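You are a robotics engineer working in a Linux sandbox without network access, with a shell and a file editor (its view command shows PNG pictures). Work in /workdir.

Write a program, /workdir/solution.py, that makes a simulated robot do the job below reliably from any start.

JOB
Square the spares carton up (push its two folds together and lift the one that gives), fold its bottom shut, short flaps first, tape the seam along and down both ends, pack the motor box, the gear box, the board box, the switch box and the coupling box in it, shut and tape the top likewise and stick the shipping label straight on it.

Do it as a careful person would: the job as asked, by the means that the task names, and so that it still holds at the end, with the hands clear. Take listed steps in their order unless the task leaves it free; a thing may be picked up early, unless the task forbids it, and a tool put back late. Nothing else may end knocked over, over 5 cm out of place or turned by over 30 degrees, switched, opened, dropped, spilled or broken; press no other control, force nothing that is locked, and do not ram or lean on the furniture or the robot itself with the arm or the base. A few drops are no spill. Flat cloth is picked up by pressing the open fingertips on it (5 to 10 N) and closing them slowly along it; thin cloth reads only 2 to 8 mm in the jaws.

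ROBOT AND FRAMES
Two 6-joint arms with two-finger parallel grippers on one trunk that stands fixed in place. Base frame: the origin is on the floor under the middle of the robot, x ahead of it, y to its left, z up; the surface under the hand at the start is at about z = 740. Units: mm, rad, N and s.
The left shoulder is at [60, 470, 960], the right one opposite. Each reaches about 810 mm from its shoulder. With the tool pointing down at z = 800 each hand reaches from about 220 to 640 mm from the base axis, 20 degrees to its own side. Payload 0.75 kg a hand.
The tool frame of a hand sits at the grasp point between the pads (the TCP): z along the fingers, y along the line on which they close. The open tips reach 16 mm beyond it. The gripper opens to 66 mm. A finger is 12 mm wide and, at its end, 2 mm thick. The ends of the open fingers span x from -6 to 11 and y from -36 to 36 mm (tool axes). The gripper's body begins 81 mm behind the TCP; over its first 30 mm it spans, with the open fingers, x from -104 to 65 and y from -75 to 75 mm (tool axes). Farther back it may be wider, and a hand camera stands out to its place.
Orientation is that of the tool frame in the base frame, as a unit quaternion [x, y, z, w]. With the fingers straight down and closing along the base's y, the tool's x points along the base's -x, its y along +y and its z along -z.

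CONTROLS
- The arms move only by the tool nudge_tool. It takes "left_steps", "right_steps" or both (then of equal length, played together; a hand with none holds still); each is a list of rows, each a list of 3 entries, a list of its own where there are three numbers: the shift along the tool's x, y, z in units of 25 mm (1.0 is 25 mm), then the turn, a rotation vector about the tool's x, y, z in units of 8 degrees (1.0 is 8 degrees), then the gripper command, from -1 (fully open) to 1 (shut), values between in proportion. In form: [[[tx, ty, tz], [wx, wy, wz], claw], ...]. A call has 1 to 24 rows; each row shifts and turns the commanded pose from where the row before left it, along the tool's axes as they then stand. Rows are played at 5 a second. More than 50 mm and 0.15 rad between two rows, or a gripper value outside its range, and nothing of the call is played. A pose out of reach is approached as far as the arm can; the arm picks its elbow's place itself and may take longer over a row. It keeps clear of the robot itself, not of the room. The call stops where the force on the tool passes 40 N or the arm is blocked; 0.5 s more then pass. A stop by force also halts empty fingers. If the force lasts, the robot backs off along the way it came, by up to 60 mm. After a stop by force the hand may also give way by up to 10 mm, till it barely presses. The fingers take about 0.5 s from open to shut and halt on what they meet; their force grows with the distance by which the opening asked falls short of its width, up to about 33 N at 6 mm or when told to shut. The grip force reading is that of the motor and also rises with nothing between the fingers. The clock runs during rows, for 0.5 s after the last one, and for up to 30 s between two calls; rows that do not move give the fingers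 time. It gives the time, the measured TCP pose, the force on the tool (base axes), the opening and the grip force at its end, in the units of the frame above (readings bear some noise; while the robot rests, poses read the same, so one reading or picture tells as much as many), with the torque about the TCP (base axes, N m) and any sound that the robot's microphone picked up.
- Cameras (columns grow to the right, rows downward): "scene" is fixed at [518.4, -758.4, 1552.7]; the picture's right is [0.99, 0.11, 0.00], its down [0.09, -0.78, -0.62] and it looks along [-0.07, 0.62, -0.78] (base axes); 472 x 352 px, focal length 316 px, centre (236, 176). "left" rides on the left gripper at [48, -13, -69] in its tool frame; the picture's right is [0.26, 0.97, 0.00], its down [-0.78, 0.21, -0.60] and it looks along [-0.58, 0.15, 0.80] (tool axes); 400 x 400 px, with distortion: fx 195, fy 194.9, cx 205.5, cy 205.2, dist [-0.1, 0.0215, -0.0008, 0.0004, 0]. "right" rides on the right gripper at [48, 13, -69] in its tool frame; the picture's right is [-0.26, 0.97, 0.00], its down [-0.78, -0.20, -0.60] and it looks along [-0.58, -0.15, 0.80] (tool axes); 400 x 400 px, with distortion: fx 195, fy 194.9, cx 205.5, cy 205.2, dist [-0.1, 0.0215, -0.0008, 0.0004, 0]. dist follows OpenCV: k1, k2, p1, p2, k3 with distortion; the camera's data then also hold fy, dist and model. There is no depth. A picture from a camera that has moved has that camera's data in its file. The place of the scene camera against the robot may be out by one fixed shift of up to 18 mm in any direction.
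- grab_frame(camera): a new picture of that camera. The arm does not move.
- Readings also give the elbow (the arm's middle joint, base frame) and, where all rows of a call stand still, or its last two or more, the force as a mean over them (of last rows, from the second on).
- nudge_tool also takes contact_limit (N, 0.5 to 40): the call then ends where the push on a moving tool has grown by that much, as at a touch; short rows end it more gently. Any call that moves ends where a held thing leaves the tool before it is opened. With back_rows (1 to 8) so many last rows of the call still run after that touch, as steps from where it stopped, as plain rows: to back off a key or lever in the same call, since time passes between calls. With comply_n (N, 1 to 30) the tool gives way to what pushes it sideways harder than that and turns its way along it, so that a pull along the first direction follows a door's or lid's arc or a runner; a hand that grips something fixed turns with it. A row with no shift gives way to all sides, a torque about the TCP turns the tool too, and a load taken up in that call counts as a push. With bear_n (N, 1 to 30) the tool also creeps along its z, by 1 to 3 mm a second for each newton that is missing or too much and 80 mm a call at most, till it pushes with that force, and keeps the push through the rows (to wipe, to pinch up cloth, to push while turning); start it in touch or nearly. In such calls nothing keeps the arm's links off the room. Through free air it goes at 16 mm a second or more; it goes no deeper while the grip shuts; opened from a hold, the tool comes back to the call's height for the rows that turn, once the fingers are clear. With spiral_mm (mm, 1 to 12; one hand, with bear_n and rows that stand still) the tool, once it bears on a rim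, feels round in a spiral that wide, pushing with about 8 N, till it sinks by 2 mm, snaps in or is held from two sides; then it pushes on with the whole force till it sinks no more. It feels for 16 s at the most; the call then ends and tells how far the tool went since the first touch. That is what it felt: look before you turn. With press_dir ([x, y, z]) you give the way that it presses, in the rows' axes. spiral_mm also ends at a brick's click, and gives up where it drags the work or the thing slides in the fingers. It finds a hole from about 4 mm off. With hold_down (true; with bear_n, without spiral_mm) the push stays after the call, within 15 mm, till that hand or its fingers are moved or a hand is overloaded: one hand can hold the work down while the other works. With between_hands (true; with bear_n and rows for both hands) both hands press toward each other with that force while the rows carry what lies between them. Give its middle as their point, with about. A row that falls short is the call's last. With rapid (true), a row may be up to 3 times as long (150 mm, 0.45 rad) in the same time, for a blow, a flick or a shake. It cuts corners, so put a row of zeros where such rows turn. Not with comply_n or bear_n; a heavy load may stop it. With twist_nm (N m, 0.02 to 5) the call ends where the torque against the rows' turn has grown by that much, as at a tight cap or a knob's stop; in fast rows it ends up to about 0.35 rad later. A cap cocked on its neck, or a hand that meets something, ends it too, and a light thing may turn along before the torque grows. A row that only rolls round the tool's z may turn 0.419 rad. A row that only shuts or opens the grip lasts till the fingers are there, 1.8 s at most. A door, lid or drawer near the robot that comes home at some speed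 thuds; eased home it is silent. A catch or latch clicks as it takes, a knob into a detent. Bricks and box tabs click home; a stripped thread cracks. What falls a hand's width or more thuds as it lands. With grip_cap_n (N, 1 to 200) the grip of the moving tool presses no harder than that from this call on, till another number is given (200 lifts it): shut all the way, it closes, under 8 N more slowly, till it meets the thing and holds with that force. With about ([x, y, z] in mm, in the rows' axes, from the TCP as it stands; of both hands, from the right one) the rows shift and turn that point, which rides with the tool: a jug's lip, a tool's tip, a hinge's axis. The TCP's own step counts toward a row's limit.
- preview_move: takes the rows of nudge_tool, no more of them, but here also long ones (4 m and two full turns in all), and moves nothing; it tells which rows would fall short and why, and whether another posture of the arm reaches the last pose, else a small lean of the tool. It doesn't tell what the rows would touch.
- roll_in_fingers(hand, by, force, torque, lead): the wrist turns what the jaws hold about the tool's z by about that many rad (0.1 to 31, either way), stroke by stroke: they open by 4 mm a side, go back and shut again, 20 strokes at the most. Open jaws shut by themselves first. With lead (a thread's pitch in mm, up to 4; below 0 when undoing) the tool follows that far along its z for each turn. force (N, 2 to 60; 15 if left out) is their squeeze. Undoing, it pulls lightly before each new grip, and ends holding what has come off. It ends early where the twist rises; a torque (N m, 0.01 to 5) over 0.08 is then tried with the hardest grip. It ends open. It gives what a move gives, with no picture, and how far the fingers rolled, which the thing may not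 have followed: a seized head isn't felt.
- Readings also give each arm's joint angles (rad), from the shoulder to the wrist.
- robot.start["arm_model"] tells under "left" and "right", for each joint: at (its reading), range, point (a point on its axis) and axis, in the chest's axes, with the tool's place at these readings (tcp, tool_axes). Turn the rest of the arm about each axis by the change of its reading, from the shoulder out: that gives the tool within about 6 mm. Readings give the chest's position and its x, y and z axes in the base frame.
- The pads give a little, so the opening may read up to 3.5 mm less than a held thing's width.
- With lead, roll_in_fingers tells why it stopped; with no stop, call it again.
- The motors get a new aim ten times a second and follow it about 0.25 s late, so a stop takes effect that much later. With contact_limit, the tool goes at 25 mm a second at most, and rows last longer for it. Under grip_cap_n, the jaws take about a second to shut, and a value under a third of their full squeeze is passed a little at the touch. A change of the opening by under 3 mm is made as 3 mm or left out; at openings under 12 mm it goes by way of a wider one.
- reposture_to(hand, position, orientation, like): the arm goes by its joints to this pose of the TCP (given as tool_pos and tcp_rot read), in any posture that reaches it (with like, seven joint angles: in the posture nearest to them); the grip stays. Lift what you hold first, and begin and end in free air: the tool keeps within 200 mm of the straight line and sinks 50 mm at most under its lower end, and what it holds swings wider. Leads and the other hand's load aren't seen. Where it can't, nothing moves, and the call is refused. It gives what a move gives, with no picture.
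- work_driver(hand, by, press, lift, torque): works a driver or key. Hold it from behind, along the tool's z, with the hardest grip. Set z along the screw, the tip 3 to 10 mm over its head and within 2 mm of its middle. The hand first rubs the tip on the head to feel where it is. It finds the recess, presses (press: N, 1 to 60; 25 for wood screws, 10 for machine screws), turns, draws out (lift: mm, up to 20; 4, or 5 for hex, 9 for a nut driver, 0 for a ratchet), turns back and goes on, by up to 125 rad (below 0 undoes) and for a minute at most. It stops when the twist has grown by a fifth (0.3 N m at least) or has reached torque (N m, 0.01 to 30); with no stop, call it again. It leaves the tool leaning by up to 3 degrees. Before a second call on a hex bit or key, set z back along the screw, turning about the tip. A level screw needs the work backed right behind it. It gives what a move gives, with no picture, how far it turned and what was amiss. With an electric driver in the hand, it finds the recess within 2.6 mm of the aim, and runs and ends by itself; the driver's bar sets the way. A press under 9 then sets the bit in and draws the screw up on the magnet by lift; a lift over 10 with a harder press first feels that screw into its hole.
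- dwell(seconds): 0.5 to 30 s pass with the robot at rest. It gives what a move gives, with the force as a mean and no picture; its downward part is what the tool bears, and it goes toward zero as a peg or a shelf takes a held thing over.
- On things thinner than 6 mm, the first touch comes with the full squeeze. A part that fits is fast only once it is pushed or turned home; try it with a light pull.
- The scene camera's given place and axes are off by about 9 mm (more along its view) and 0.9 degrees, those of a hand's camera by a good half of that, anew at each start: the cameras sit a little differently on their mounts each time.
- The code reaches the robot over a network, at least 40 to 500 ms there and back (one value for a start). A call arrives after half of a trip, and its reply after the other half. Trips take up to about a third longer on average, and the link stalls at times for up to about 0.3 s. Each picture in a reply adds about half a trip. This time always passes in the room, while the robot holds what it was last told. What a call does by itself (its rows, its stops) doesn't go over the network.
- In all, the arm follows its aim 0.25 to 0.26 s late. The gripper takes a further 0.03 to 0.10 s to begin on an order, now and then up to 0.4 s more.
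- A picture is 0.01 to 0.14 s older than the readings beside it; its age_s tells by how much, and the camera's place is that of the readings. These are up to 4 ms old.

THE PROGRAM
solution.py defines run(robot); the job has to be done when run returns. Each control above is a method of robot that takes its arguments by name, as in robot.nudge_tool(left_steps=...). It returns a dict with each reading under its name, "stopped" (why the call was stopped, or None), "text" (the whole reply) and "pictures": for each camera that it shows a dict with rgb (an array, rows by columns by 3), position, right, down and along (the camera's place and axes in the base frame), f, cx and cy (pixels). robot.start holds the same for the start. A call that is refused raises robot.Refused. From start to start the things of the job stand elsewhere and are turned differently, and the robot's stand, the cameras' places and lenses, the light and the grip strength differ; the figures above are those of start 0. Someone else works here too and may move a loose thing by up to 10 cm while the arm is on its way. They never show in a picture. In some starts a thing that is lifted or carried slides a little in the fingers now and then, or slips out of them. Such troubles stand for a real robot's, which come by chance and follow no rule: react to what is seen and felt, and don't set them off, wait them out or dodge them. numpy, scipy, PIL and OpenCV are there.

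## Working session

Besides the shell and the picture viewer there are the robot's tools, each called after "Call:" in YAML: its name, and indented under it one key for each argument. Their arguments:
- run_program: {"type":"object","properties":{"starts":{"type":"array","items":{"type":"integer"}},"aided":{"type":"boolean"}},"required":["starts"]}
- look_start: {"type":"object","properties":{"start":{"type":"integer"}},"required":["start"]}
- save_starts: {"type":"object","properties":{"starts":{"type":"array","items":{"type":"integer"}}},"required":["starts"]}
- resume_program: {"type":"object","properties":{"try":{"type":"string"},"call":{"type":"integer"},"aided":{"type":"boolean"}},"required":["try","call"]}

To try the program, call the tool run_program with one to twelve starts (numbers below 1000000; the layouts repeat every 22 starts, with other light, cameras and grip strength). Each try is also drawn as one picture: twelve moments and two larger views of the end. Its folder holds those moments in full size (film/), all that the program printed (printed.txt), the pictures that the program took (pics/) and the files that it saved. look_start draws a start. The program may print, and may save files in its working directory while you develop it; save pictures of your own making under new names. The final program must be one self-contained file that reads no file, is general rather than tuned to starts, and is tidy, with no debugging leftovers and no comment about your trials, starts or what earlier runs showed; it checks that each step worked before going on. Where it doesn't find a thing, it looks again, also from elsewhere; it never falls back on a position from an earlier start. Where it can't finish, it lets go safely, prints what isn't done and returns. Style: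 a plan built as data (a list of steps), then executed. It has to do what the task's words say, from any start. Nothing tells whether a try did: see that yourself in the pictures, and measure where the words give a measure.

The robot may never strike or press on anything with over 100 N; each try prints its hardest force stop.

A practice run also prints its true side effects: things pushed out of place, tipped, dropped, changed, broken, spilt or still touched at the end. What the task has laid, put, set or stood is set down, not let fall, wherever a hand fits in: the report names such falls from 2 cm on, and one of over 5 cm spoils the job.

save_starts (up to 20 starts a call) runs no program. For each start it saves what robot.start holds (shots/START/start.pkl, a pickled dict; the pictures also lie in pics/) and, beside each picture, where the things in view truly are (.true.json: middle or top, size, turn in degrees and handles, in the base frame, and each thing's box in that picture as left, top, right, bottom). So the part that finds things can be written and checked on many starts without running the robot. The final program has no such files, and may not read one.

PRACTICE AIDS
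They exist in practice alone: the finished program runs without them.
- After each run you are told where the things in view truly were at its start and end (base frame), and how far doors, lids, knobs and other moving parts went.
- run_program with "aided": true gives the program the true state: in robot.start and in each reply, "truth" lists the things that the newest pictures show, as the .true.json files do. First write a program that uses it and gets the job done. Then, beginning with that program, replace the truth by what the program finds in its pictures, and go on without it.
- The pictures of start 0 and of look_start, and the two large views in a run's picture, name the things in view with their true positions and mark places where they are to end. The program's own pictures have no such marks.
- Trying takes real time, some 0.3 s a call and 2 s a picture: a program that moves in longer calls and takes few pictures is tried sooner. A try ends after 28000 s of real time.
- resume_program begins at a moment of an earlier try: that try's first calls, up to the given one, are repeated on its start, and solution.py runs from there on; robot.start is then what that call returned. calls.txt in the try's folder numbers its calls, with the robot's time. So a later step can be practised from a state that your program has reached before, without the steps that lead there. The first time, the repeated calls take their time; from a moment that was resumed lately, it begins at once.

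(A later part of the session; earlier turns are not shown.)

```bash
cd /workdir; cat src/j_erect.py src/k_closing.py src/y_site.py
```

```text
# ------------------------------------------------ steps: squaring the carton

def lying_place(carton):
    return vec(*carton.wall('front')[0][:2], carton.yaw)


def see_lying(bench, free_hands=HANDS, doubt=(8, 8, 3, 8)):
    """Find the lying carton anew; gives by how much it is off where it was thought to be."""
    before = lying_place(bench.carton)
    bench.see_carton(lambda v: Carton.lying(*v[:3], max(v[3], FLAT_OPENING)),
                     (*before, bench.carton.opening), doubt, free_hands)
    return norm((lying_place(bench.carton) - before) * (1, 1, 4))


def squaring_ways(carton):
    """Each hand's waypoints to close in on the two folds, squeeze them and raise the right one."""
    left, yaw = carton.axes[:, 0], carton.yaw
    origin = vec(*lying_place(carton)[:2], TABLE)

    def stop(clear, above, force, dip=50):
        axes = axes_zy(heading(yaw + 180, dip), left)
        point = origin + left * (LENGTH / 2 + BOARD + clear) + UP * above
        return point - axes[:, 2] * TIP, axes, SHUT, -left * force - UP * min(force, 3)

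    def lift(opening, clear, above, force):
        axes = axes_zy(heading(yaw + 180, 86), left)
        fold = LENGTH / 2 + 3 + WIDTH * cos(opening)
        point = origin - left * (fold + clear) + UP * (max(WIDTH * sin(opening) - 4, 3) + above)
        return point - axes[:, 2] * TIP, axes, SHUT, left * force

    first = carton.opening
    openings = [first] + [a for a in (14, 25, 35, 50, 60, 70, 80, 91) if a > first + 4]
    forces = np.interp(openings, (14, 25, 35, 50, 70), (18, 13, 7, 3.5, 1.3))
    return {'left': [stop(14, 70, 0), stop(14, 12, 0), stop(11, -1, 0), stop(2, -1, 0.5)]
            + [stop(0, -1, force / 2, 50 - a / 20) for a, force in zip(openings, forces)],
            'right': [lift(first, 14, 70, 0), lift(first, 14, 12, 0), lift(first, 12, 0, 0),
                      lift(first, 2, 0, 0)]
            + [lift(a, 0, 0, force) for a, force in zip(openings, forces)]}


def tipping(lying, standing, clearance):
    """The tube on its way from lying to standing."""
    stages = []
    for centre, axes in [(lying.centre, lying.axes)] + blend((lying.centre, lying.axes),
                                                             (standing.centre, standing.axes), 6):
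        tube = Carton(centre, axes)
        tube.centre = centre + UP * (TABLE + clearance - corners(tube.blocks())[..., 2].min())
        stages.append(tube)
    return stages[:-1] + [replace(standing, centre=standing.centre + UP * 12), standing]


def back_flap_grip(carton, gap=SHUT):
    return carton.pinch('back', 0, 78, 52, gap, 73)


def standing_way(bench, lying):
    """The left hand's waypoints to pinch the squared tube's top flap and stand it on the site."""
    obstacles = bench.loose(['carton']) + [PLATFORM]
    standing = Carton.standing(*bench.site)
    for clearance in (25, 55, 90):
        stages = tipping(lying, standing, clearance)
        room = min(room_between(tube.opened(opening).blocks(), obstacles)
                   for tube in stages[1:-1] for opening in (90, 60))
        if room > 15:
            break
    grip = back_flap_grip(lying, OPEN)
    return [drawn_back(grip, 70, OPEN), grip] + [back_flap_grip(tube) for tube in stages], room


def erecting_ease(bench, carton, floor):
    """The margin by which the lying carton can be squared and stood up; floor cuts it short."""
    blocks = carton.blocks()
    on_table = cell_value(bench.depth, corners(blocks[:4]).reshape(-1, 3)).min() + 10
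    ease = min(on_table, room_between(blocks, bench.loose(['carton']) + [PLATFORM]))
    for hand, way in squaring_ways(carton).items():
        if ease > floor:
            ease = min(ease, bench.ease(hand, way, (), ('arm', 'carton', 'table')))
    if ease > floor:
        way, room = standing_way(bench, Carton.lying(*lying_place(carton), 90))
        ease = min(ease, room, bench.ease('left', way, (), ('arm', 'carton')))
    return ease


def push_track(start, side, offset, slant, length):
    """The flat carton's places, and the fingertip's points, in a push on one of its four edges."""
    half = vec(LENGTH / 2 + WIDTH / 2 + BOARD, LONG_CREASE + FLAP, 0)
    contact = yawed(90 * side) @ vec(1, offset, 0) * half
    force = heading(90 * side + 180 + slant)
    rate = np.degrees(cross(contact, force)[2] / 150 ** 2)
    yaw = start[2]
    middle, track = vec(*start[:2], TABLE + 3) - heading(yaw) * WIDTH / 2, []
    for _ in range(length // 10 + 1):
        place = vec(*(middle + heading(yaw) * WIDTH / 2)[:2], yaw)
        track.append((place, middle + yawed(yaw) @ contact, heading(yaw + 90 * side)))
        middle, yaw = middle + yawed(yaw + rate * 5) @ force * 10, yaw + rate * 10
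    return track


def pushing_way(track, roll):
    way = [(point + outward * 5 + UP * TIP, axes_zy(-UP, outward * roll), SHUT, -outward)
           for _, point, outward in track]
    before, after = shifted(way[0][:3], track[0][2] * 12), shifted(way[-1][:3], track[-1][2] * 10)
    return [shifted(before, UP * 70), before] + way + [after, shifted(after, UP * 70)]


def squaring_place(bench):
    """The nearest place where both hands can work on the flat carton."""
    places = np.array(list(itertools.product(range(340, 521, 20), range(-300, -99, 20),
                                             range(80, 126, 9))), float)
    distances = np.linalg.norm((places - lying_place(bench.carton)) * (1, 1, 3), axis=1)
    for margin, place in itertools.product((12, 6, 3), places[np.argsort(distances)]):
        if erecting_ease(bench, Carton.lying(*place, FLAT_OPENING), margin) > margin:
            return place
    raise Failed('no place to square the carton')


def plan_push(bench, goal):
    """The hand, its waypoints and the carton's new place for the push that ends nearest to goal."""
    start, obstacles = lying_place(bench.carton), bench.loose(['carton'])
    least = min(room_between(bench.carton.blocks(), obstacles), 12) - 4
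    tracks = [push_track(start, *push, 180) for push in itertools.product(
        range(4), np.linspace(-0.8, 0.8, 9), (0, -14, 14, -28, 28))]
    tracks = [track[:end] for track in tracks for end in range(2, len(track) + 1)]
    for track in sorted(tracks, key=lambda track: norm((track[-1][0] - goal) * (1, 1, 3)))[:400]:
        for hand, roll in itertools.product(HANDS[::-1], (1, -1)):
            way = pushing_way(track, roll)
            if (bench.ease(hand, way, ['table'], ('arm', 'carton'), UPRIGHT) > 4
                    and all(room_between(Carton.lying(*place, FLAT_OPENING).blocks(), obstacles)
                            > least for place, _, _ in track[::-3])):
                return hand, way, track[-1][0]
    raise Failed('no way to push the flat carton')


def slide_carton(bench):
    """Push the flat carton to where both hands can work on it."""
    see_lying(bench)
    for _ in range(7):
        if erecting_ease(bench, bench.carton, 2) > 2:
            return
        hand, way, place = plan_push(bench, squaring_place(bench))
        bench.make_way(hand, way)
        bench.enter(hand, way, UPRIGHT)
        if see_lying(bench, ()) < 8:
            bench.move(hand, way[1:], 16)
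            bench.put_carton(Carton.lying(*place, FLAT_OPENING))
            see_lying(bench, doubt=(14, 14, 6, 2))
    raise Failed('the flat carton does not slide to where it can be squared')


def square_carton(bench):
    """Push the two folds together and lift the right one till the walls stand square."""
    slide_carton(bench)
    for hand, way in squaring_ways(bench.carton).items():
        bench.make_way(hand, way)
        bench.enter(hand, way)
    if see_lying(bench, ()) > 25:
        raise Failed('the carton has been moved')
    ways = squaring_ways(bench.carton)
    bench.together({hand: way[1:2] for hand, way in ways.items()}, 15)
    bench.together({hand: way[2:5] for hand, way in ways.items()}, 4)
    bench.together({hand: way[5:6] for hand, way in ways.items()}, 4)
    if bench.lag('right') @ bench.carton.axes[:, 0] > 28:
        raise Failed('the finger slid off the fold')
    bench.together({hand: way[6:8] for hand, way in ways.items()}, 8)
    if bench.lag('right') @ bench.carton.axes[:, 0] < -18:
        raise Failed('the fold did not rise')
    bench.together({hand: way[8:] for hand, way in ways.items()}, 8)
    left = bench.carton.axes[:, 0]
    bench.put_carton(Carton.lying(*lying_place(bench.carton), 90))
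    bench.shift('left', left * 30 + UP * 30, 12)
    bench.shift('left', left * 30 + UP * 70)
    see_lying(bench, (), (10, 10, 6, 8))
    if abs(bench.carton.opening - 90) > 15:
        raise Failed('the carton is not square')


def pinch_flap(bench, hand, grip):
    bench.move(hand, [grip], 15)
    bench.grip(hand, SHUT)
    if not 1 < bench.gap(hand) < 6.5:
        raise Failed('the fingers did not get the flap')


def stand_carton(bench):
    """Take the squared tube by a flap and stand it on the site, its bottom flaps up."""
    way, left = standing_way(bench, bench.carton)[0], bench.carton.axes[:, 0]
    bench.enter('left', way)
    pinch_flap(bench, 'left', way[1])
    bench.shift('right', UP * 20 - left * 35)
    bench.shift('right', UP * 40 - left * 50)
    bench.rest('right')
    bench.move('left', way[2:-1], 20, 0.08)
    bench.move('left', [pushing(way[-1], -UP * 2)], 6)
    bench.put_carton(Carton.standing(*bench.site).opened(58))
    if bench.gap('left') < 1:
        raise Slipped('the carton is gone from the fingers')
    bench.move('left', [drawn_back(way[-1], 0, OPEN)] * 2 + [drawn_back(way[-1], 90, OPEN)], 15)
    see_standing(bench)


def erect_carton(bench):
    square_carton(bench)
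    stand_carton(bench)


# -------------------------------------------------- steps: folding the flaps

def see_standing(bench, free_hands=HANDS, doubt=(8, 8, 4)):
    """Find the standing carton anew; gives by how much it is off where it was thought to be."""
    before = bench.carton
    skews = not any(before.upper + before.lower)
    bench.see_carton(lambda v: replace(before, centre=vec(*v[:2], before.centre[2]),
                                       axes=yawed(v[2]), opening=v[3] if skews else 90.0),
                     (*before.centre[:2], before.yaw, before.opening), (*doubt, 12 if skews else 0.1),
                     free_hands)
    return np.abs(corners(bench.carton.blocks()) - corners(before.blocks())).max()


def right_flap_way(carton):
    """The right hand pinches its short flap, squares the tube by it and folds the flap half way.

    An open tube is worked well past square first, so that its creases give and it stays square.
    """
    def grip(opening, angle=0, gap=SHUT):
        return carton.opened(opening).pinch('right', angle, -50, 35, gap, 80)

    square = 90 if carton.shut_below else 91
    openings = [] if carton.shut_below else [*np.linspace(carton.opening, 132, 7)[1:], 118, 104, square]
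    first = grip(carton.opening, 0, OPEN)
    return ([drawn_back(first, 60, OPEN), first] + [grip(opening) for opening in openings]
            + [pushing(grip(square, angle), -UP * force)
               for angle, force in ((0, 7), (10, 9), (24, 9), (39, 9), (54, 7))])


def right_stroke_way(carton):
    """The outer fingertip strokes the flap down.

    In the open tube it creases the flap so far that it stays down, and comes out again.
    Over the contents it goes on to hold the flap.
    """
    stations = [(58, -61, 35, 53, 12, 69), (70, -62, 35, 46, 22, 70), (84, -60, 35, 34, 32, 68)]
    if carton.shut_below:
        stations += [(94, -48, 30, 14, 34, 66), (96, -25, 20, -12, 28, 62), (95, -5, 12, -35, 12, 50)]
    else:
        stations += [(angle, -58, 36, tilt, 34, radius) for angle, tilt, radius in (
            (100, 20, 64), (120, 12, 56), (138, 11, 50), (110, 11, 52), (80, 11, 58))]
    return [carton.stroke('right', *station) for station in stations]


def right_flap_hold(carton):
    """The right hand's waypoints to keep its flap down from outside, clear of the back flap."""
    point = carton.stroke('right', 95, 36, 0, -46, SHUT, 34)
    return [shifted(point[:3], UP * 45), point, pushing(point, -UP * 7)]


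def steadying_grip(carton, gap=SHUT):
    return carton.pinch('front', 0, -30, -20, gap)


def bracing_way(carton):
    """The right hand astride the front flap's end, one fingertip on its flap, one on the wall."""
    axes = carton.pinch('front', -20, 0, -57)[1]
    inner = -np.sign(axes[:, 1] @ carton.axes[:, 1])
    wide, narrow = (carton.press('right', 98, 51, 32, axes, gap, inner * gap / 2) for gap in (60, 37))
    return [shifted(wide[:3], carton.axes @ vec(-40, 10, 75)), shifted(wide[:3], UP * 25),
            pushing(wide, -UP * 6), pushing(narrow, -UP * 6)]


def straddle(carton, short, roll=0.0, gap=OPEN):
    """The left hand astride the back flap's end, its inner fingertip on the left flap."""
    axes = carton.pinch('back', roll, 0, 50 - roll / 10)[1]
    inner = np.sign(axes[:, 1] @ carton.axes[:, 1])
    radius = np.interp(short, (15, 75, 104), (73, 55, 36))
    return carton.press('left', short, -34, radius, axes, gap, inner * gap / 2)


def left_flap_way(carton):
    way = [straddle(carton, short) for short in (-18, 0, 15, 30, 45, 60, 75, 88)]
    return [shifted(way[0], carton.axes @ vec(15, 0, 60))] + way


def back_flap_way(carton):
    """The outer finger folds the back flap, while the inner one keeps the left flap under it."""
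    def harder(point, forward, down):
        return pushing(point, point[3] + carton.axes @ vec(0, forward, -down))

    way = [harder(straddle(carton, 100, roll, gap), forward, down)
           for roll, gap, forward, down in ((0, 66, 0, 2), (25, 62, 2, 3), (45, 52, 6, 5),
                                            (49, 39, 8, 6))]
    return way + [harder(carton.stroke('back', angle, along, 45, tilt, gap, radius), forward, down)
                  for angle, along, tilt, gap, radius, forward, down in (
                      (64, 86, 44, 35, 41, 5, 5), (69, 86, 20, 54, 42, 4, 3),
                      (80, 84, 4, 62, 44, 2.5, 2), (90, 80, -6, 54, 48, 2.5, 1),
                      (90, 70, -10, 12, 67, 2, 1))]


def back_flap_hold(carton):
    return pushing(carton.stroke('back', 90, 70, 45, -12, SHUT, 67), -UP * 13)


def front_flap_way(carton):
    """The right hand's fingertip folds the front flap."""
    axes = carton.pinch('front', -30, 0, -25)[1]
    way = [carton.press('front', angle, -20, np.interp(angle, (15, 90), (74, 62)), axes)
           for angle in (-20, 0, 15, 30, 45, 60, 75, 90)]
    return [shifted(way[0], UP * 70)] + way


def seam_hold(carton):
    """The left hand's waypoints from holding the back flap to holding both across the seam."""
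    def astride(tilt, force):
        return pushing(carton.stroke('back', 90, 70, 50, tilt, 46, 64), -UP * force)
    return [astride(-12, 10), astride(0, 15)]


def fold_right_flap(bench):
    """The left hand holds the carton by its back flap while the right one folds the right flap."""
    see_standing(bench)
    hold, square = back_flap_grip(bench.carton, OPEN), bench.carton.opened(90)
    way = [drawn_back(hold, 70, OPEN), hold] + left_flap_way(square) + back_flap_way(square)
    bench.make_way('left', way)
    bench.enter('left', way)
    bench.enter('right', right_flap_way(bench.carton) + right_stroke_way(square))
    if see_standing(bench, ()) > 20:
        raise Failed('the carton has been moved')
    hold, way = back_flap_grip(bench.carton, OPEN), right_flap_way(bench.carton)
    pinch_flap(bench, 'left', hold)
    bench.move('left', [pushing(back_flap_grip(bench.carton), -UP * 6)], 8)
    pinch_flap(bench, 'right', way[1])
    bench.move('right', way[2:-4], 12, 0.07)
    bench.move('right', way[-4:], 7, 0.07)
    bench.put_carton(bench.carton.opened(90).folded(right=90))
    bench.move('right', right_stroke_way(bench.carton), 7, 0.07)
    if bench.carton.shut_below:
        bench.move('right', right_flap_hold(bench.carton)[1:], 10)
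    else:
        bench.shift('right', UP * 90, 20)
        grip = steadying_grip(bench.carton, OPEN)
        bench.enter('right', [drawn_back(grip, 60, OPEN), grip])
        pinch_flap(bench, 'right', grip)
        bench.move('right', [pushing(steadying_grip(bench.carton), -UP * 8)], 8)


def let_go(bench, hand, gap, distance):
    here = bench.arms[hand].pose
    bench.move(hand, [drawn_back(here, 0, gap)] * 2 + [drawn_back(here, distance, gap)], 20)


def fold_left_flap(bench):
    way = left_flap_way(bench.carton)
    let_go(bench, 'left', 44, 75)
    bench.move('left', way[:2], 25)
    bench.move('left', way[2:], 7)
    bench.put_carton(bench.carton.folded(left=90))


def fold_back_flap(bench):
    carton = bench.carton
    if not carton.shut_below:
        let_go(bench, 'right', OPEN, 60)
        way = bracing_way(carton)
        bench.enter('right', way)
        bench.move('right', way[1:], 12)
    way = back_flap_way(carton)
    bench.move('left', way[:-1], 7, 0.06)
    bench.slide('left', way[-1], carton.axes[:, 1], 7)
    bench.move('left', [back_flap_hold(carton)], 7)
    bench.put_carton(carton.folded(back=90))
    if carton.shut_below:
        bench.shift('right', carton.axes @ vec(-25, 0, 30), 10)
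        bench.shift('right', carton.axes @ vec(-15, 0, 80), 25)
    else:
        bench.move('right', bracing_way(carton)[-2::-1], 15)
    see_standing(bench, ())


def fold_front_flap(bench):
    way = front_flap_way(bench.carton)
    bench.enter('right', way)
    bench.move('right', way[1:2], 20)
    bench.move('right', way[2:], 8)
    bench.put_carton(bench.carton.folded(front=90))
    bench.move('left', seam_hold(bench.carton), 7, 0.06)
    bench.shift('right', UP * 20, 8)
    bench.shift('right', UP * 70)
    see_standing(bench, ())


# ------------------------------------------------ steps: choosing the site

def site_jobs(site):
    """The work at a site, the likeliest to fail first: hand, waypoints, whether with the gun."""
    tube, box = Carton.standing(*site), Carton.standing(*site, shut_below=True)
    for carton in (box, tube):
        yield 'right', gun_way(carton, GUN_CARRIED, TAPING), True
        yield 'left', seam_hold(carton) + edge_hold(carton), False
        yield 'left', [back_flap_grip(carton)] + left_flap_way(carton) + back_flap_way(carton), False
        yield 'right', (right_flap_way(carton.opened(54 if carton is tube else 90))
                        + right_stroke_way(carton)), False
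        yield 'right', front_flap_way(carton), False


def site_ease(bench, site, floor):
    """The margin by which the carton can be worked on at a site; floor cuts it short."""
    tube, obstacles = Carton.standing(*site), bench.loose(['carton']) + [PLATFORM]
    ease = min(cell_value(bench.depth, corners(tube.blocks()[:4]).reshape(-1, 3)).min() + 10,
               room_between(tube.blocks(), obstacles) - 15,
               room_between(tube.opened(52).blocks(), obstacles))
    for hand, way, with_gun in site_jobs(site):
        if ease <= floor:
            break
        if with_gun:
            hold_gun(bench.arms[hand], GUN_CARRIED)
        ease = min(ease, bench.ease(hand, way, (), ('arm', 'carton', 'table') + ('gun',) * with_gun))
        bench.arms[hand].hold(NOTHING)
    return ease


def choose_site(bench):
    """Find the place for the standing carton with the most room and reach for all the work."""
    best, site = -150.0, vec(450, -180, 118)
    for scale in np.linspace(1, 0.1, 400):
        other = site + bench.random.normal(size=3) * scale * (40, 40, 10)
        ease = site_ease(bench, other, best)
        if ease > best:
            best, site = ease, other
    if best < -5:
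        raise Failed('no room to stand the carton')
    bench.site = site
```

```bash
cd /workdir; cat src/l_taping.py src/i_boxes.py; cat dev/hook.py dev/x8.py
```

```text
# ------------------------------------------------------------ steps: taping

GUN_MASS, GUN_HANDLE_WIDTH = 0.33, 22.0
GUN_TAKEN, GUN_CARRIED = vec(-48, 0, -3, 35, 0), vec(-51, 0, -3.5, 51.5, 0)
HOVER = 14.0


@dataclass
class Stretch:
    """A part of the tape's way: the stations in the air before it, and those on the card.

    A station is the roller's middle along the seam and above it, and the gun's slope.
    The roller may be off the card's plane by leeway; the tape is heard to rip as it sticks.
    """
    approach: list
    stations: list
    normal: tuple = (0, 0, 1)
    force: float = 6.0
    leeway: float = 4.0
    rips: int = 2


FAR_END = Stretch([(-170, 62, 70), (-160, -10, 84)], [(-136, -46, 86), (-136, -4, 86)],
                  (-1, 0, 0), 6.0, 14)
SEAM = [Stretch([(-150, 30, 80)], [(-112, 12, 76), (-50, 12, 76)]),
        Stretch([], [(-56, 12, 76), (10, 12, 74)]),
        Stretch([], [(4, 12, 74), (70, 12, 72)]),
        Stretch([], [(64, 12, 72), (116, 12, 70)])]
NEAR_END = Stretch([(150, 22, 44)], [(136, -2, 20), (136, -42, 20)], (1, 0, 0), 4.5, 10)
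CUT = [(152, 10, 36), (110, 70, 52), (50, 80, 58)]
TAPING = [station for part in (FAR_END, *SEAM, NEAR_END)
          for station in part.approach + part.stations] + CUT


def tool_on_gun(grip):
    """The tool's pose in the gun's frame; grip is its place on the handle, its lean and its skew."""
    lean, skew = grip[3:]
    axes = yawed(skew) @ axes_zy(vec(sin(lean), 0, -cos(lean)), vec(0, -1, 0))
    return grip[:3] + vec(0, HANDLE[0, 1], 0), axes


def gun_way(carton, grip, stations, shift=(0, 0, 0)):
    """Waypoints that lead the gun's roller through the stations, shifted along the carton's axes."""
    (left, front, _), way = carton.axes.T, []
    for along, above, slope in stations:
        axes = np.column_stack([-left * cos(slope) - UP * sin(slope),
                                UP * cos(slope) - left * sin(slope), front])
        pose = carton.at(*vec(along, 0, above) + shift) - axes @ ROLLER, axes
        way.append(compose(pose, tool_on_gun(grip)) + (SHUT,))
    return way


def hold_gun(arm, grip):
    origin, axes = invert(tool_on_gun(grip))
    balls = np.column_stack([origin + GUN_BALLS[:, :3] @ axes.T, GUN_BALLS[:, 3]])
    arm.hold(balls, GUN_MASS, origin + axes @ ROLL, origin + axes @ ROLLER)


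def edge_hold(carton):
    """The left hand's waypoints to hold the carton down beside the gun's way."""
    toward = heading(carton.yaw + 150, 32)
    axes = axes_zx(toward, cross(toward, UP))
    point = touching(carton.at(84, -68, 0), UP, axes, SHUT)
    return [shifted(point, UP * 35), pushing(point, -UP * 12)]


def on_lying_gun(place, grip, gap, rise):
    """Waypoints from above the lying gun down to a grip on it."""
    point = compose(gun_lying(*place), tool_on_gun(grip)) + (gap,)
    return [shifted(point, UP * rise), point]


def see_lying_gun(bench):
    """Find the gun anew with the right hand's camera; gives by how much it is off."""
    before = bench.gun
    views = [bench.look('right')]
    match = locate(lambda v: gun_red_parts(gun_lying(*v)), before, (6, 6, 3),
                   [Sight.of(views[0], 'red')])
    place = match.values if match.good(0.6, 40) else None
    for height in (260, 380):
        if place is None:
            views += [bench.peek(vec(*before[:2], TABLE), height, 'right'), bench.look('scene')]
            place = find_gun(views, cells_near(bench.things['gun'], 200))
    if place is None:
        raise Failed('the tape gun is not to be seen')
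    place[2] = before[2] + (place[2] - before[2] + 180) % 360 - 180
    bench.put_gun(place)
    return norm((place - before) * (1, 1, 2)) + 100 * (len(views) > 1)


def see_held_gun(bench):
    """Find how the gun sits in the fingers."""
    if abs(bench.gap('right') + 1 - GUN_HANDLE_WIDTH) > 5:
        raise Slipped('the tape gun is gone from the fingers')
    view, tool = bench.look('right'), bench.pose('right')
    view.hidden = view.border
    for spread in vec(4, 2, 3, 4, 2), vec(15, 3, 6, 10, 3):
        match = locate(lambda grip: gun_red_parts(compose(tool, invert(tool_on_gun(grip)))),
                       bench.gun_grip, spread, [Sight.of(view, 'red')])
        if match.good(0.45, 90):
            bench.gun_grip = match.values
            break
    hold_gun(bench.arms['right'], bench.gun_grip)


def take_gun(bench):
    """Grip the handle from the side; the gun then droops till its handle rests against the hand."""
    for _ in range(3):
        bench.enter('right', on_lying_gun(bench.gun, GUN_TAKEN, OPEN, 90), UPRIGHT)
        if see_lying_gun(bench) < 25:
            break
    bench.move('right', on_lying_gun(bench.gun, GUN_TAKEN, OPEN, 40), 10)
    bench.settle('right')
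    bench.grip('right', SHUT)
    if abs(bench.gap('right') + 1 - GUN_HANDLE_WIDTH) > 4.5:
        raise Failed('the fingers did not close on the gun\'s handle')
    bench.gun_grip, bench.gun_aside, bench.things['gun'] = GUN_CARRIED, 0.0, []
    bench.move('right', [pushing(on_lying_gun(bench.gun, GUN_TAKEN, SHUT, 40)[0], UP * 3)], 5)
    hold_gun(bench.arms['right'], GUN_CARRIED)
    bench.move('right', on_lying_gun(bench.gun, GUN_CARRIED, SHUT, 110)[:1], 10, 0.06)
    see_held_gun(bench)


def roll_tape(bench, stretch):
    """Press the roller on and roll it along; where no tape is heard, try beside that line."""
    carton, normal, before = bench.carton, vec(*stretch.normal), bench.heard.count('rip')

    def lead(stations, aside, height, stride, force=0.0):
        shift = vec(0, bench.gun_aside + aside, 0) + normal * height
        bench.move('right', [pushing(point, carton.axes @ normal * -force) for point
                             in gun_way(carton, bench.gun_grip, stations, shift)], stride, 0.06)

    height, first, last = 0.0, stretch.stations[:1], stretch.stations[-1:]
    lead(stretch.approach, 0, 0, 14)
    for aside in (0, 9, -9, 18, -18):
        see_held_gun(bench)
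        lead(first, aside, height + HOVER, 14)
        bench.settle('right')
        for _ in range(4):
            lead(first, aside, height, 4, stretch.force)
            error = bench.lag('right') @ carton.axes @ normal
            if abs(error) < stretch.leeway:
                break
            height += error
            if abs(height) > 28:
                raise Failed('the roller does not meet the carton where it should')
        lead(stretch.stations[1:], aside, height, 4, stretch.force)
        lead(last, aside, height + HOVER, 6)
        if bench.heard.count('rip') - before >= stretch.rips:
            bench.gun_aside += aside
            return
    raise Failed('the tape does not stick')


def tape_far_end(bench):
    bench.enter('right', gun_way(bench.carton, bench.gun_grip, TAPING), UPRIGHT)
    roll_tape(bench, FAR_END)


def tape_seam(bench):
    """Once the tape holds the flaps, the left hand moves out of the gun's way."""
    roll_tape(bench, SEAM[0])
    bench.shift('left', UP * 25, 8)
    way = edge_hold(bench.carton)
    bench.move('left', way[:1], 20, 0.1)
    bench.move('left', way[1:], 8)
    for stretch in SEAM[1:]:
        roll_tape(bench, stretch)


def tape_near_end(bench):
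    roll_tape(bench, NEAR_END)
    bench.move('right', gun_way(bench.carton, bench.gun_grip, CUT), 12, 0.06)
    bench.shift('left', UP * 40, 10)


def return_gun(bench):
    """The gun lands on its nose and settles flat as the hand comes down."""
    arm = bench.arms['right']
    bench.rest('left')
    see_held_gun(bench)
    landing = vec(*bench.gun_grip[:3], GUN_TAKEN[3], bench.gun_grip[4])
    above, down = on_lying_gun(bench.gun_home, landing, SHUT, 70)
    bench.enter('right', on_lying_gun(bench.gun_home, bench.gun_grip, SHUT, 100)[:1] + [above, down],
                UPRIGHT)
    bench.move('right', [above], 10, 0.06)
    bench.settle('right')
    bench.move('right', [pushing(down, -UP * 4)], 5)
    arm.hold(NOTHING)
    bench.move('right', [down], 4)
    bench.grip('right', 50)
    bench.put_gun(bench.gun_home)
    bench.move('right', on_lying_gun(bench.gun, GUN_TAKEN, OPEN, 90)[:1], 15)
    see_lying_gun(bench)


# ------------------------------------------------------------ steps: boxes

def size_of(box):
    return 2 * np.linalg.norm(box[1:], axis=1)


def frame_of(box):
    return box[0], box[1:].T * 2 / size_of(box)


def box_grips(size):
    """Tool poses in a box's frame, with the width they grip: easy and upright ones first."""
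    leans = (0, 12, -12, 24, -24, 34, -34, 44, -44, 54, -54)
    for tight, lean, side, sign in itertools.product((False, True), leans, (1, 0), (1, -1)):
        if size[side] < OPEN - 3 and (size[side] > OPEN - 8) == tight:
            jaws = np.eye(3)[side] * sign
            axes = axes_zy(cross(UP, jaws) * sin(lean) - UP * cos(lean), jaws)
            height = max(size[2] - 20, 5.5 + TIP * cos(lean) + 6 * abs(sin(lean)))
            yield (UP * (height - size[2] / 2), axes), size[side]


def onto(box, grip, gap, rise, cant=0.0):
    """Waypoints from above a box down to a grip on it; cant tips the jaws' line."""
    position, axes = compose(frame_of(box), grip)
    axes = spin(cross(axes[:, 1], UP) * np.radians(cant)) @ axes
    position = position + UP * abs(cant) * 0.35
    return [(position + UP * rise, axes, gap), (position, axes, gap)]


@dataclass
class Carry:
    """How a box is to be gripped, and where it is to be set down from how high."""
    grip: tuple
    width: float
    cant: float
    place: np.ndarray
    rise: float


def plan_carry(bench, hand, name, places, rise=60.0, leeway=6.0):
    """The most upright grip with which the box can go to the first of the places, or None."""
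    box, without = bench.things[name][0], ('arm', name)
    for cants in ((0,), (10, -10)):
        grips = [(grip, width, cant) for grip, width in box_grips(size_of(box)) for cant in cants
                 if bench.ease(hand, onto(box, grip, OPEN, 70, cant), ['table'], without, UPRIGHT) > 4]
        for (grip, width, cant), place in itertools.product(grips, places):
            way = onto(place, grip, min(OPEN, width + 12), rise)
            if bench.ease(hand, way, ['table'], without, UPRIGHT) > leeway:
                return Carry(grip, width, cant, place, rise)
    return None


def search_box(bench, name):
    """Look for a box that is not where it was, from ever more places."""
    last, views = bench.things[name][0][0], []
    for offset in (0, -170, 170, -400, 400, -650):
        target = vec(np.clip(last[0], 380, 560), np.clip(last[1] + offset, -950, 350), TABLE)
        views += [bench.peek(target), bench.look('scene')]
        if bench.see_box(name, views, 130) or bench.see_box(name, views, 900):
            return
    raise Failed(f'the {name} is not to be seen')


def take_box(bench, hand, name, carry):
    """Look at the box from just above, grip it and lift it."""
    arm, box = bench.arms[hand], bench.things[name][0]
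    way = onto(box, carry.grip, OPEN, 70, carry.cant)
    bench.make_way(hand, way)
    bench.enter(hand, way, UPRIGHT)
    if not bench.see_box(name, [bench.look(hand)], 60):
        search_box(bench, name)
        raise Failed(f'the {name} was not where it had been')
    seen = bench.things[name][0]
    seen[1:3] *= np.sign(seen[1] @ box[1])
    if np.abs(corners(seen) - corners(box)).max() > 22:
        raise Failed(f'the {name} has been moved')
    above, down = onto(seen, carry.grip, OPEN, 30, carry.cant)
    bench.move(hand, [above, down], 9)
    if norm(bench.lag(hand)) > 8:
        raise Failed(f'the fingers did not get round the {name}')
    bench.grip(hand, SHUT)
    if abs(bench.gap(hand) + 1 - carry.width) > 4.5:
        raise Failed(f'the fingers did not close on the {name}')
    size = size_of(seen)
    middle, axes = invert(carry.grip)
    ends = np.linspace(-1, 1, 3)[:, None] * axes[:, 0] * (size[0] - size[1]) / 2
    arm.hold(np.insert(middle + ends, 3, np.hypot(*size[1:]) / 2 + 2, axis=1))
    bench.shift(hand, UP * 75, 15)


def set_box_down(bench, hand, name, carry):
    arm = bench.arms[hand]
    above, down = onto(carry.place, carry.grip, SHUT, carry.rise)
    bench.things[name] = []
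    try:
        bench.make_way(hand, [above, down])
        bench.enter(hand, [above, down], UPRIGHT)
        bench.settle(hand)
        bench.move(hand, [shifted(down, UP * 18)], 16)
        if abs(bench.gap(hand) + 1 - carry.width) > 5:
            raise Slipped(f'the {name} is gone from the fingers')
    finally:
        bench.things[name] = [box_block(size_of(carry.place), *bench.pose(hand)[0][:2], 0)]
    bench.move(hand, [shifted(down, UP * -2.5)], 5)
    bench.grip(hand, min(OPEN, carry.width + 14))
    arm.hold(NOTHING)
    bench.things[name] = [carry.place]
    bench.shift(hand, UP * 30, 10)
    bench.shift(hand, UP * (carry.rise - 28), 25)


def carry_box(bench, hand, name, carry):
    take_box(bench, hand, name, carry)
    try:
        set_box_down(bench, hand, name, carry)
    except Slipped:
        back_off(bench)
        search_box(bench, name)
        raise


def free_spots(bench, name, room):
    """Bare cells, 15 mm apart, where a box has room."""
    free = (bench.depth > 55) & (smooth(bench.clear.astype(np.float32), 60) > 0.9)
    free &= ~cells_near(bench.loose([name]), room) & ~cells_near(bench.things['gun'], 88)
    return GRID[::3, ::3][free[::3, ::3]]


def parking_places(bench, name):
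    """Places beyond the tape gun, nearest to the right arm first."""
    size, shoulder = size_of(bench.things[name][0]), SHOULDER['right'][:2]
    spots = [spot for spot in free_spots(bench, name, 62) if spot[1] < bench.gun[1]]
    spots.sort(key=lambda spot: norm(spot - shoulder))
    return [box_block(size, *spot, bearing(spot - shoulder) + more)
            for spot in spots[:40] for more in (0, 180, 90, 270)]


def relay_places(bench, name):
    """Places between the arms, from which the right hand can take the box on."""
    size = size_of(bench.things[name][0])
    spots = sorted(free_spots(bench, name, 68), key=lambda spot: norm(spot - (300, 0)))
    return [box_block(size, *spot, bearing(spot - SHOULDER['right'][:2]) + more)
            for spot in spots[:30] for more in (0, 180)]


def parked(bench, name):
    return bench.things[name][0][0][1] < bench.gun[1] - 40


def park_box(bench):
    """Move one more box beyond the tape gun, by way of the left hand if need be."""
    names = sorted((name for name in BOXES if not parked(bench, name)),
                   key=lambda name: norm(bench.things[name][0][0] - SHOULDER['right']))
    for hand, name in itertools.chain(*(itertools.product([hand], names) for hand in HANDS[::-1])):
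        places = (parking_places if hand == 'right' else relay_places)(bench, name)
        carry = plan_carry(bench, hand, name, places)
        if carry:
            carry_box(bench, hand, name, carry)
            if hand == 'left':
                bench.rest(hand)
                carry = plan_carry(bench, 'right', name, parking_places(bench, name))
                if not carry:
                    raise Failed(f'the right hand cannot take the {name} on')
< truncated lines 362-386 >
... t:
                if abs(t['now'])>1.5: out.append(f"{_short(t['name'])} {t['now']:.0f}")
            else: out.append(f"{_short(t['name'])} {[round(c) for c in t.get('centre',t.get('top',[]))]} y{t.get('yaw')} t{t.get('tilt')}")
    return '; '.join(out)
class _Proxy:
    def __init__(s,r): s.r=r;s.start=r.start;s.Refused=r.Refused
    def __getattr__(s,n):
        def inner(**k):
            x=getattr(s.r,n)(**k);_N[0]+=1;s.last=x
            _RD[_N[0]]={**{a:b for a,b in x.items() if a not in('pictures','arm_model')},'pictures':{c:{**p,'rgb':cv2.imencode('.png',p['rgb'])[1]} for c,p in (x.get('pictures') or {}).items()}}
            for l in x['text'].split('\n'):
                if 'heard' in l: log('   >>',l[:150],'t',x['time'])
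            return x
        return inner
def _i(v): return '('+','.join(f'{x:.0f}'.replace('-0','0') for x in v)+')'
def _est(s,h):
    a=s.arms[h];p,ax=a.pose;J=np.column_stack([joint_torques(h,a.aim,[(p+ax@a.contact,e,6)]) for e in np.eye(3)]);W=1/vec(.3,.8,1.5,.2,.2,.1)
    return a.force+np.linalg.lstsq(J*W[:,None],STIFFNESS*(a.aim-a.bias-s.posture(h))*W,rcond=None)[0]
_order0=Arm.order
def _order(s,q,o): c=_order0(s,q,o);_CMD[s.hand].append(c.copy());return c
Arm.order=_order
_call0=Rig.call
def _call(s,control,hands,**k):
    w=_where();rec={h:dict(n=_N[0]+1,hand=h,control=control,where=w[:3],cmds=_CMD[h][:],before=joints(s.reading,h),offset=s.calibration.offset[h],**copy.deepcopy({a:b for a,b in s.arms[h].__dict__.items() if a not in('held','hand')})) for h in hands}
    for h in hands: _CMD[h].clear()
    try: _call0(s,control,hands,**k)
    except Failed as e:
        log(f'#{_N[0]} STOP {w[:3]} {str(e)[:80]}',*[vec(*s.reading[h+'_contact_force']) for h in hands]);raise
    for h in hands: _MOVES.append(dict(rec[h],after=joints(s.reading,h),felt=s.reading[h+'_contact_force']))
    if not w[0].startswith(('travel','reposture')):
        log(f"#{_N[0]} t{s.reading['time']:.0f} {' '.join(w[:2] if w[0][:4] in('grip','sett','pinc') else w[:1])}",*[f"| {h[0]} lag{_i(s.lag(h))} r{np.degrees(norm(spin_of(s.pose(h)[1].T@s.arms[h].pose[1]))):.0f} g{s.gap(h):.1f} F{_i(s.arms[h].force)} est{_i(_est(s,h))} rd{norm(s.reading[h+'_contact_force']):.0f}" for h in hands])
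        if any(x.split(':')[0] in SNAP for x in w): snap(s)
Rig.call=_call
SPLIT={};CAM={}
_tog0=Rig.together
def _tog(s,paths,*a,**k):
    n=next((SPLIT[x.split(':')[0]] for x in _where() if x.split(':')[0] in SPLIT),0);L=len(next(iter(paths.values())))
    if not n: return _tog0(s,paths,*a,**k)
    for i in range(0,L,n):
        _tog0(s,{h:list(w)[i:i+n] for h,w in paths.items()},*a,**k);snap(s)
        for h in paths:
            if h in CAM: s.robot.grab_frame(camera=CAM[h])
Rig.together=_tog
def snap(s,what='spares',camera='scene'):
    x=s.robot.grab_frame(camera=camera);log(f'    snap {_N[0]}:',_truth(x,what))
_look0=Rig.look
def _look(s,camera,*a):
    v=_look0(s,camera,*a);_truth(s.robot.last);return v
Rig.look=_look
_see0=Bench.see_carton
def _see(s,make,guess,spread,*a,**k):
    try: v=_see0(s,make,guess,spread,*a,**k)
    except Failed: log(f'  #{_N[0]} see FAILED guess',vec(*guess),'| truth',_truth(s.robot.last));raise
    c=s.carton;m,o=c.wall('front')[:2];log(f'  #{_N[0]} see',vec(*guess),'->',v,'front',m+o*2,'| truth',_truth(s.robot.last));return v
Bench.see_carton=_see
_perform0=perform
def perform(bench,step):
    _B[0]=bench;t=_time.process_time();log(f"== {step.purpose} {step.arguments} call {_N[0]} t{bench.reading['time']:.0f}")
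    ok=_perform0(bench,step);log(f'   cpu {_time.process_time()-t:.0f} site',bench.site)
    mark(bench);return ok
def mark(bench):
    log('MARK',_N[0]);state={k:v for k,v in bench.__dict__.items() if k not in('robot','reading','arms','calibration','carton')}
    state.update(arms={h:a.__dict__ for h,a in bench.arms.items()},calibration=bench.calibration.__dict__,carton=bench.carton and bench.carton.__dict__,truth=dict(_TRUTH))
    _pickle.dump(state,open(f'state{_N[0]:04d}.pkl','wb'))
_run0=run
def experiment(start): pass
def run(robot):
    global START
    p=vec(*robot.start['pictures']['scene']['position']) if 'scene' in (robot.start.get('pictures') or {}) else vec(0,0,0)
    START=next((int(s) for s,q in STARTS.items() if norm(p-q)<.01),-1);log('START',START);experiment(START)
    try:
        if RESUME:
            import base64,zlib
            _N[0],state=RESUME[0],_pickle.loads(zlib.decompress(base64.b64decode(RESUME[1])));init0=Bench.__init__
            def init(b,r):
                Rig0=Calibration.__init__;Calibration.__init__=lambda *a:None;init0(b,r);Calibration.__init__=Rig0;state.pop('truth',None)
                b.calibration.__dict__.update(state.pop('calibration'))
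                for h,a in state.pop('arms').items(): b.arms[h].__dict__.update(a)
                c=state.pop('carton');b.carton=c and Carton(**c);b.__dict__.update(state);log('resumed; lags',[b.lag(h) for h in HANDS])
            Bench.__init__=init
        _run0(_Proxy(robot))
    except Exception: log(_tb.format_exc());_bi.print(_tb.format_exc()[-600:])
    finally:
        open('log.txt','w').write('\n'.join(_LOG)+'\n');_pickle.dump(_RD,open('readings.pkl','wb'));_pickle.dump(_MOVES,open('moves.pkl','wb'))
SPLIT.update(go=2)
def back_off(b): pass
PLAN[:]=[Step('t',turn_carton_over,tries=1)]
```

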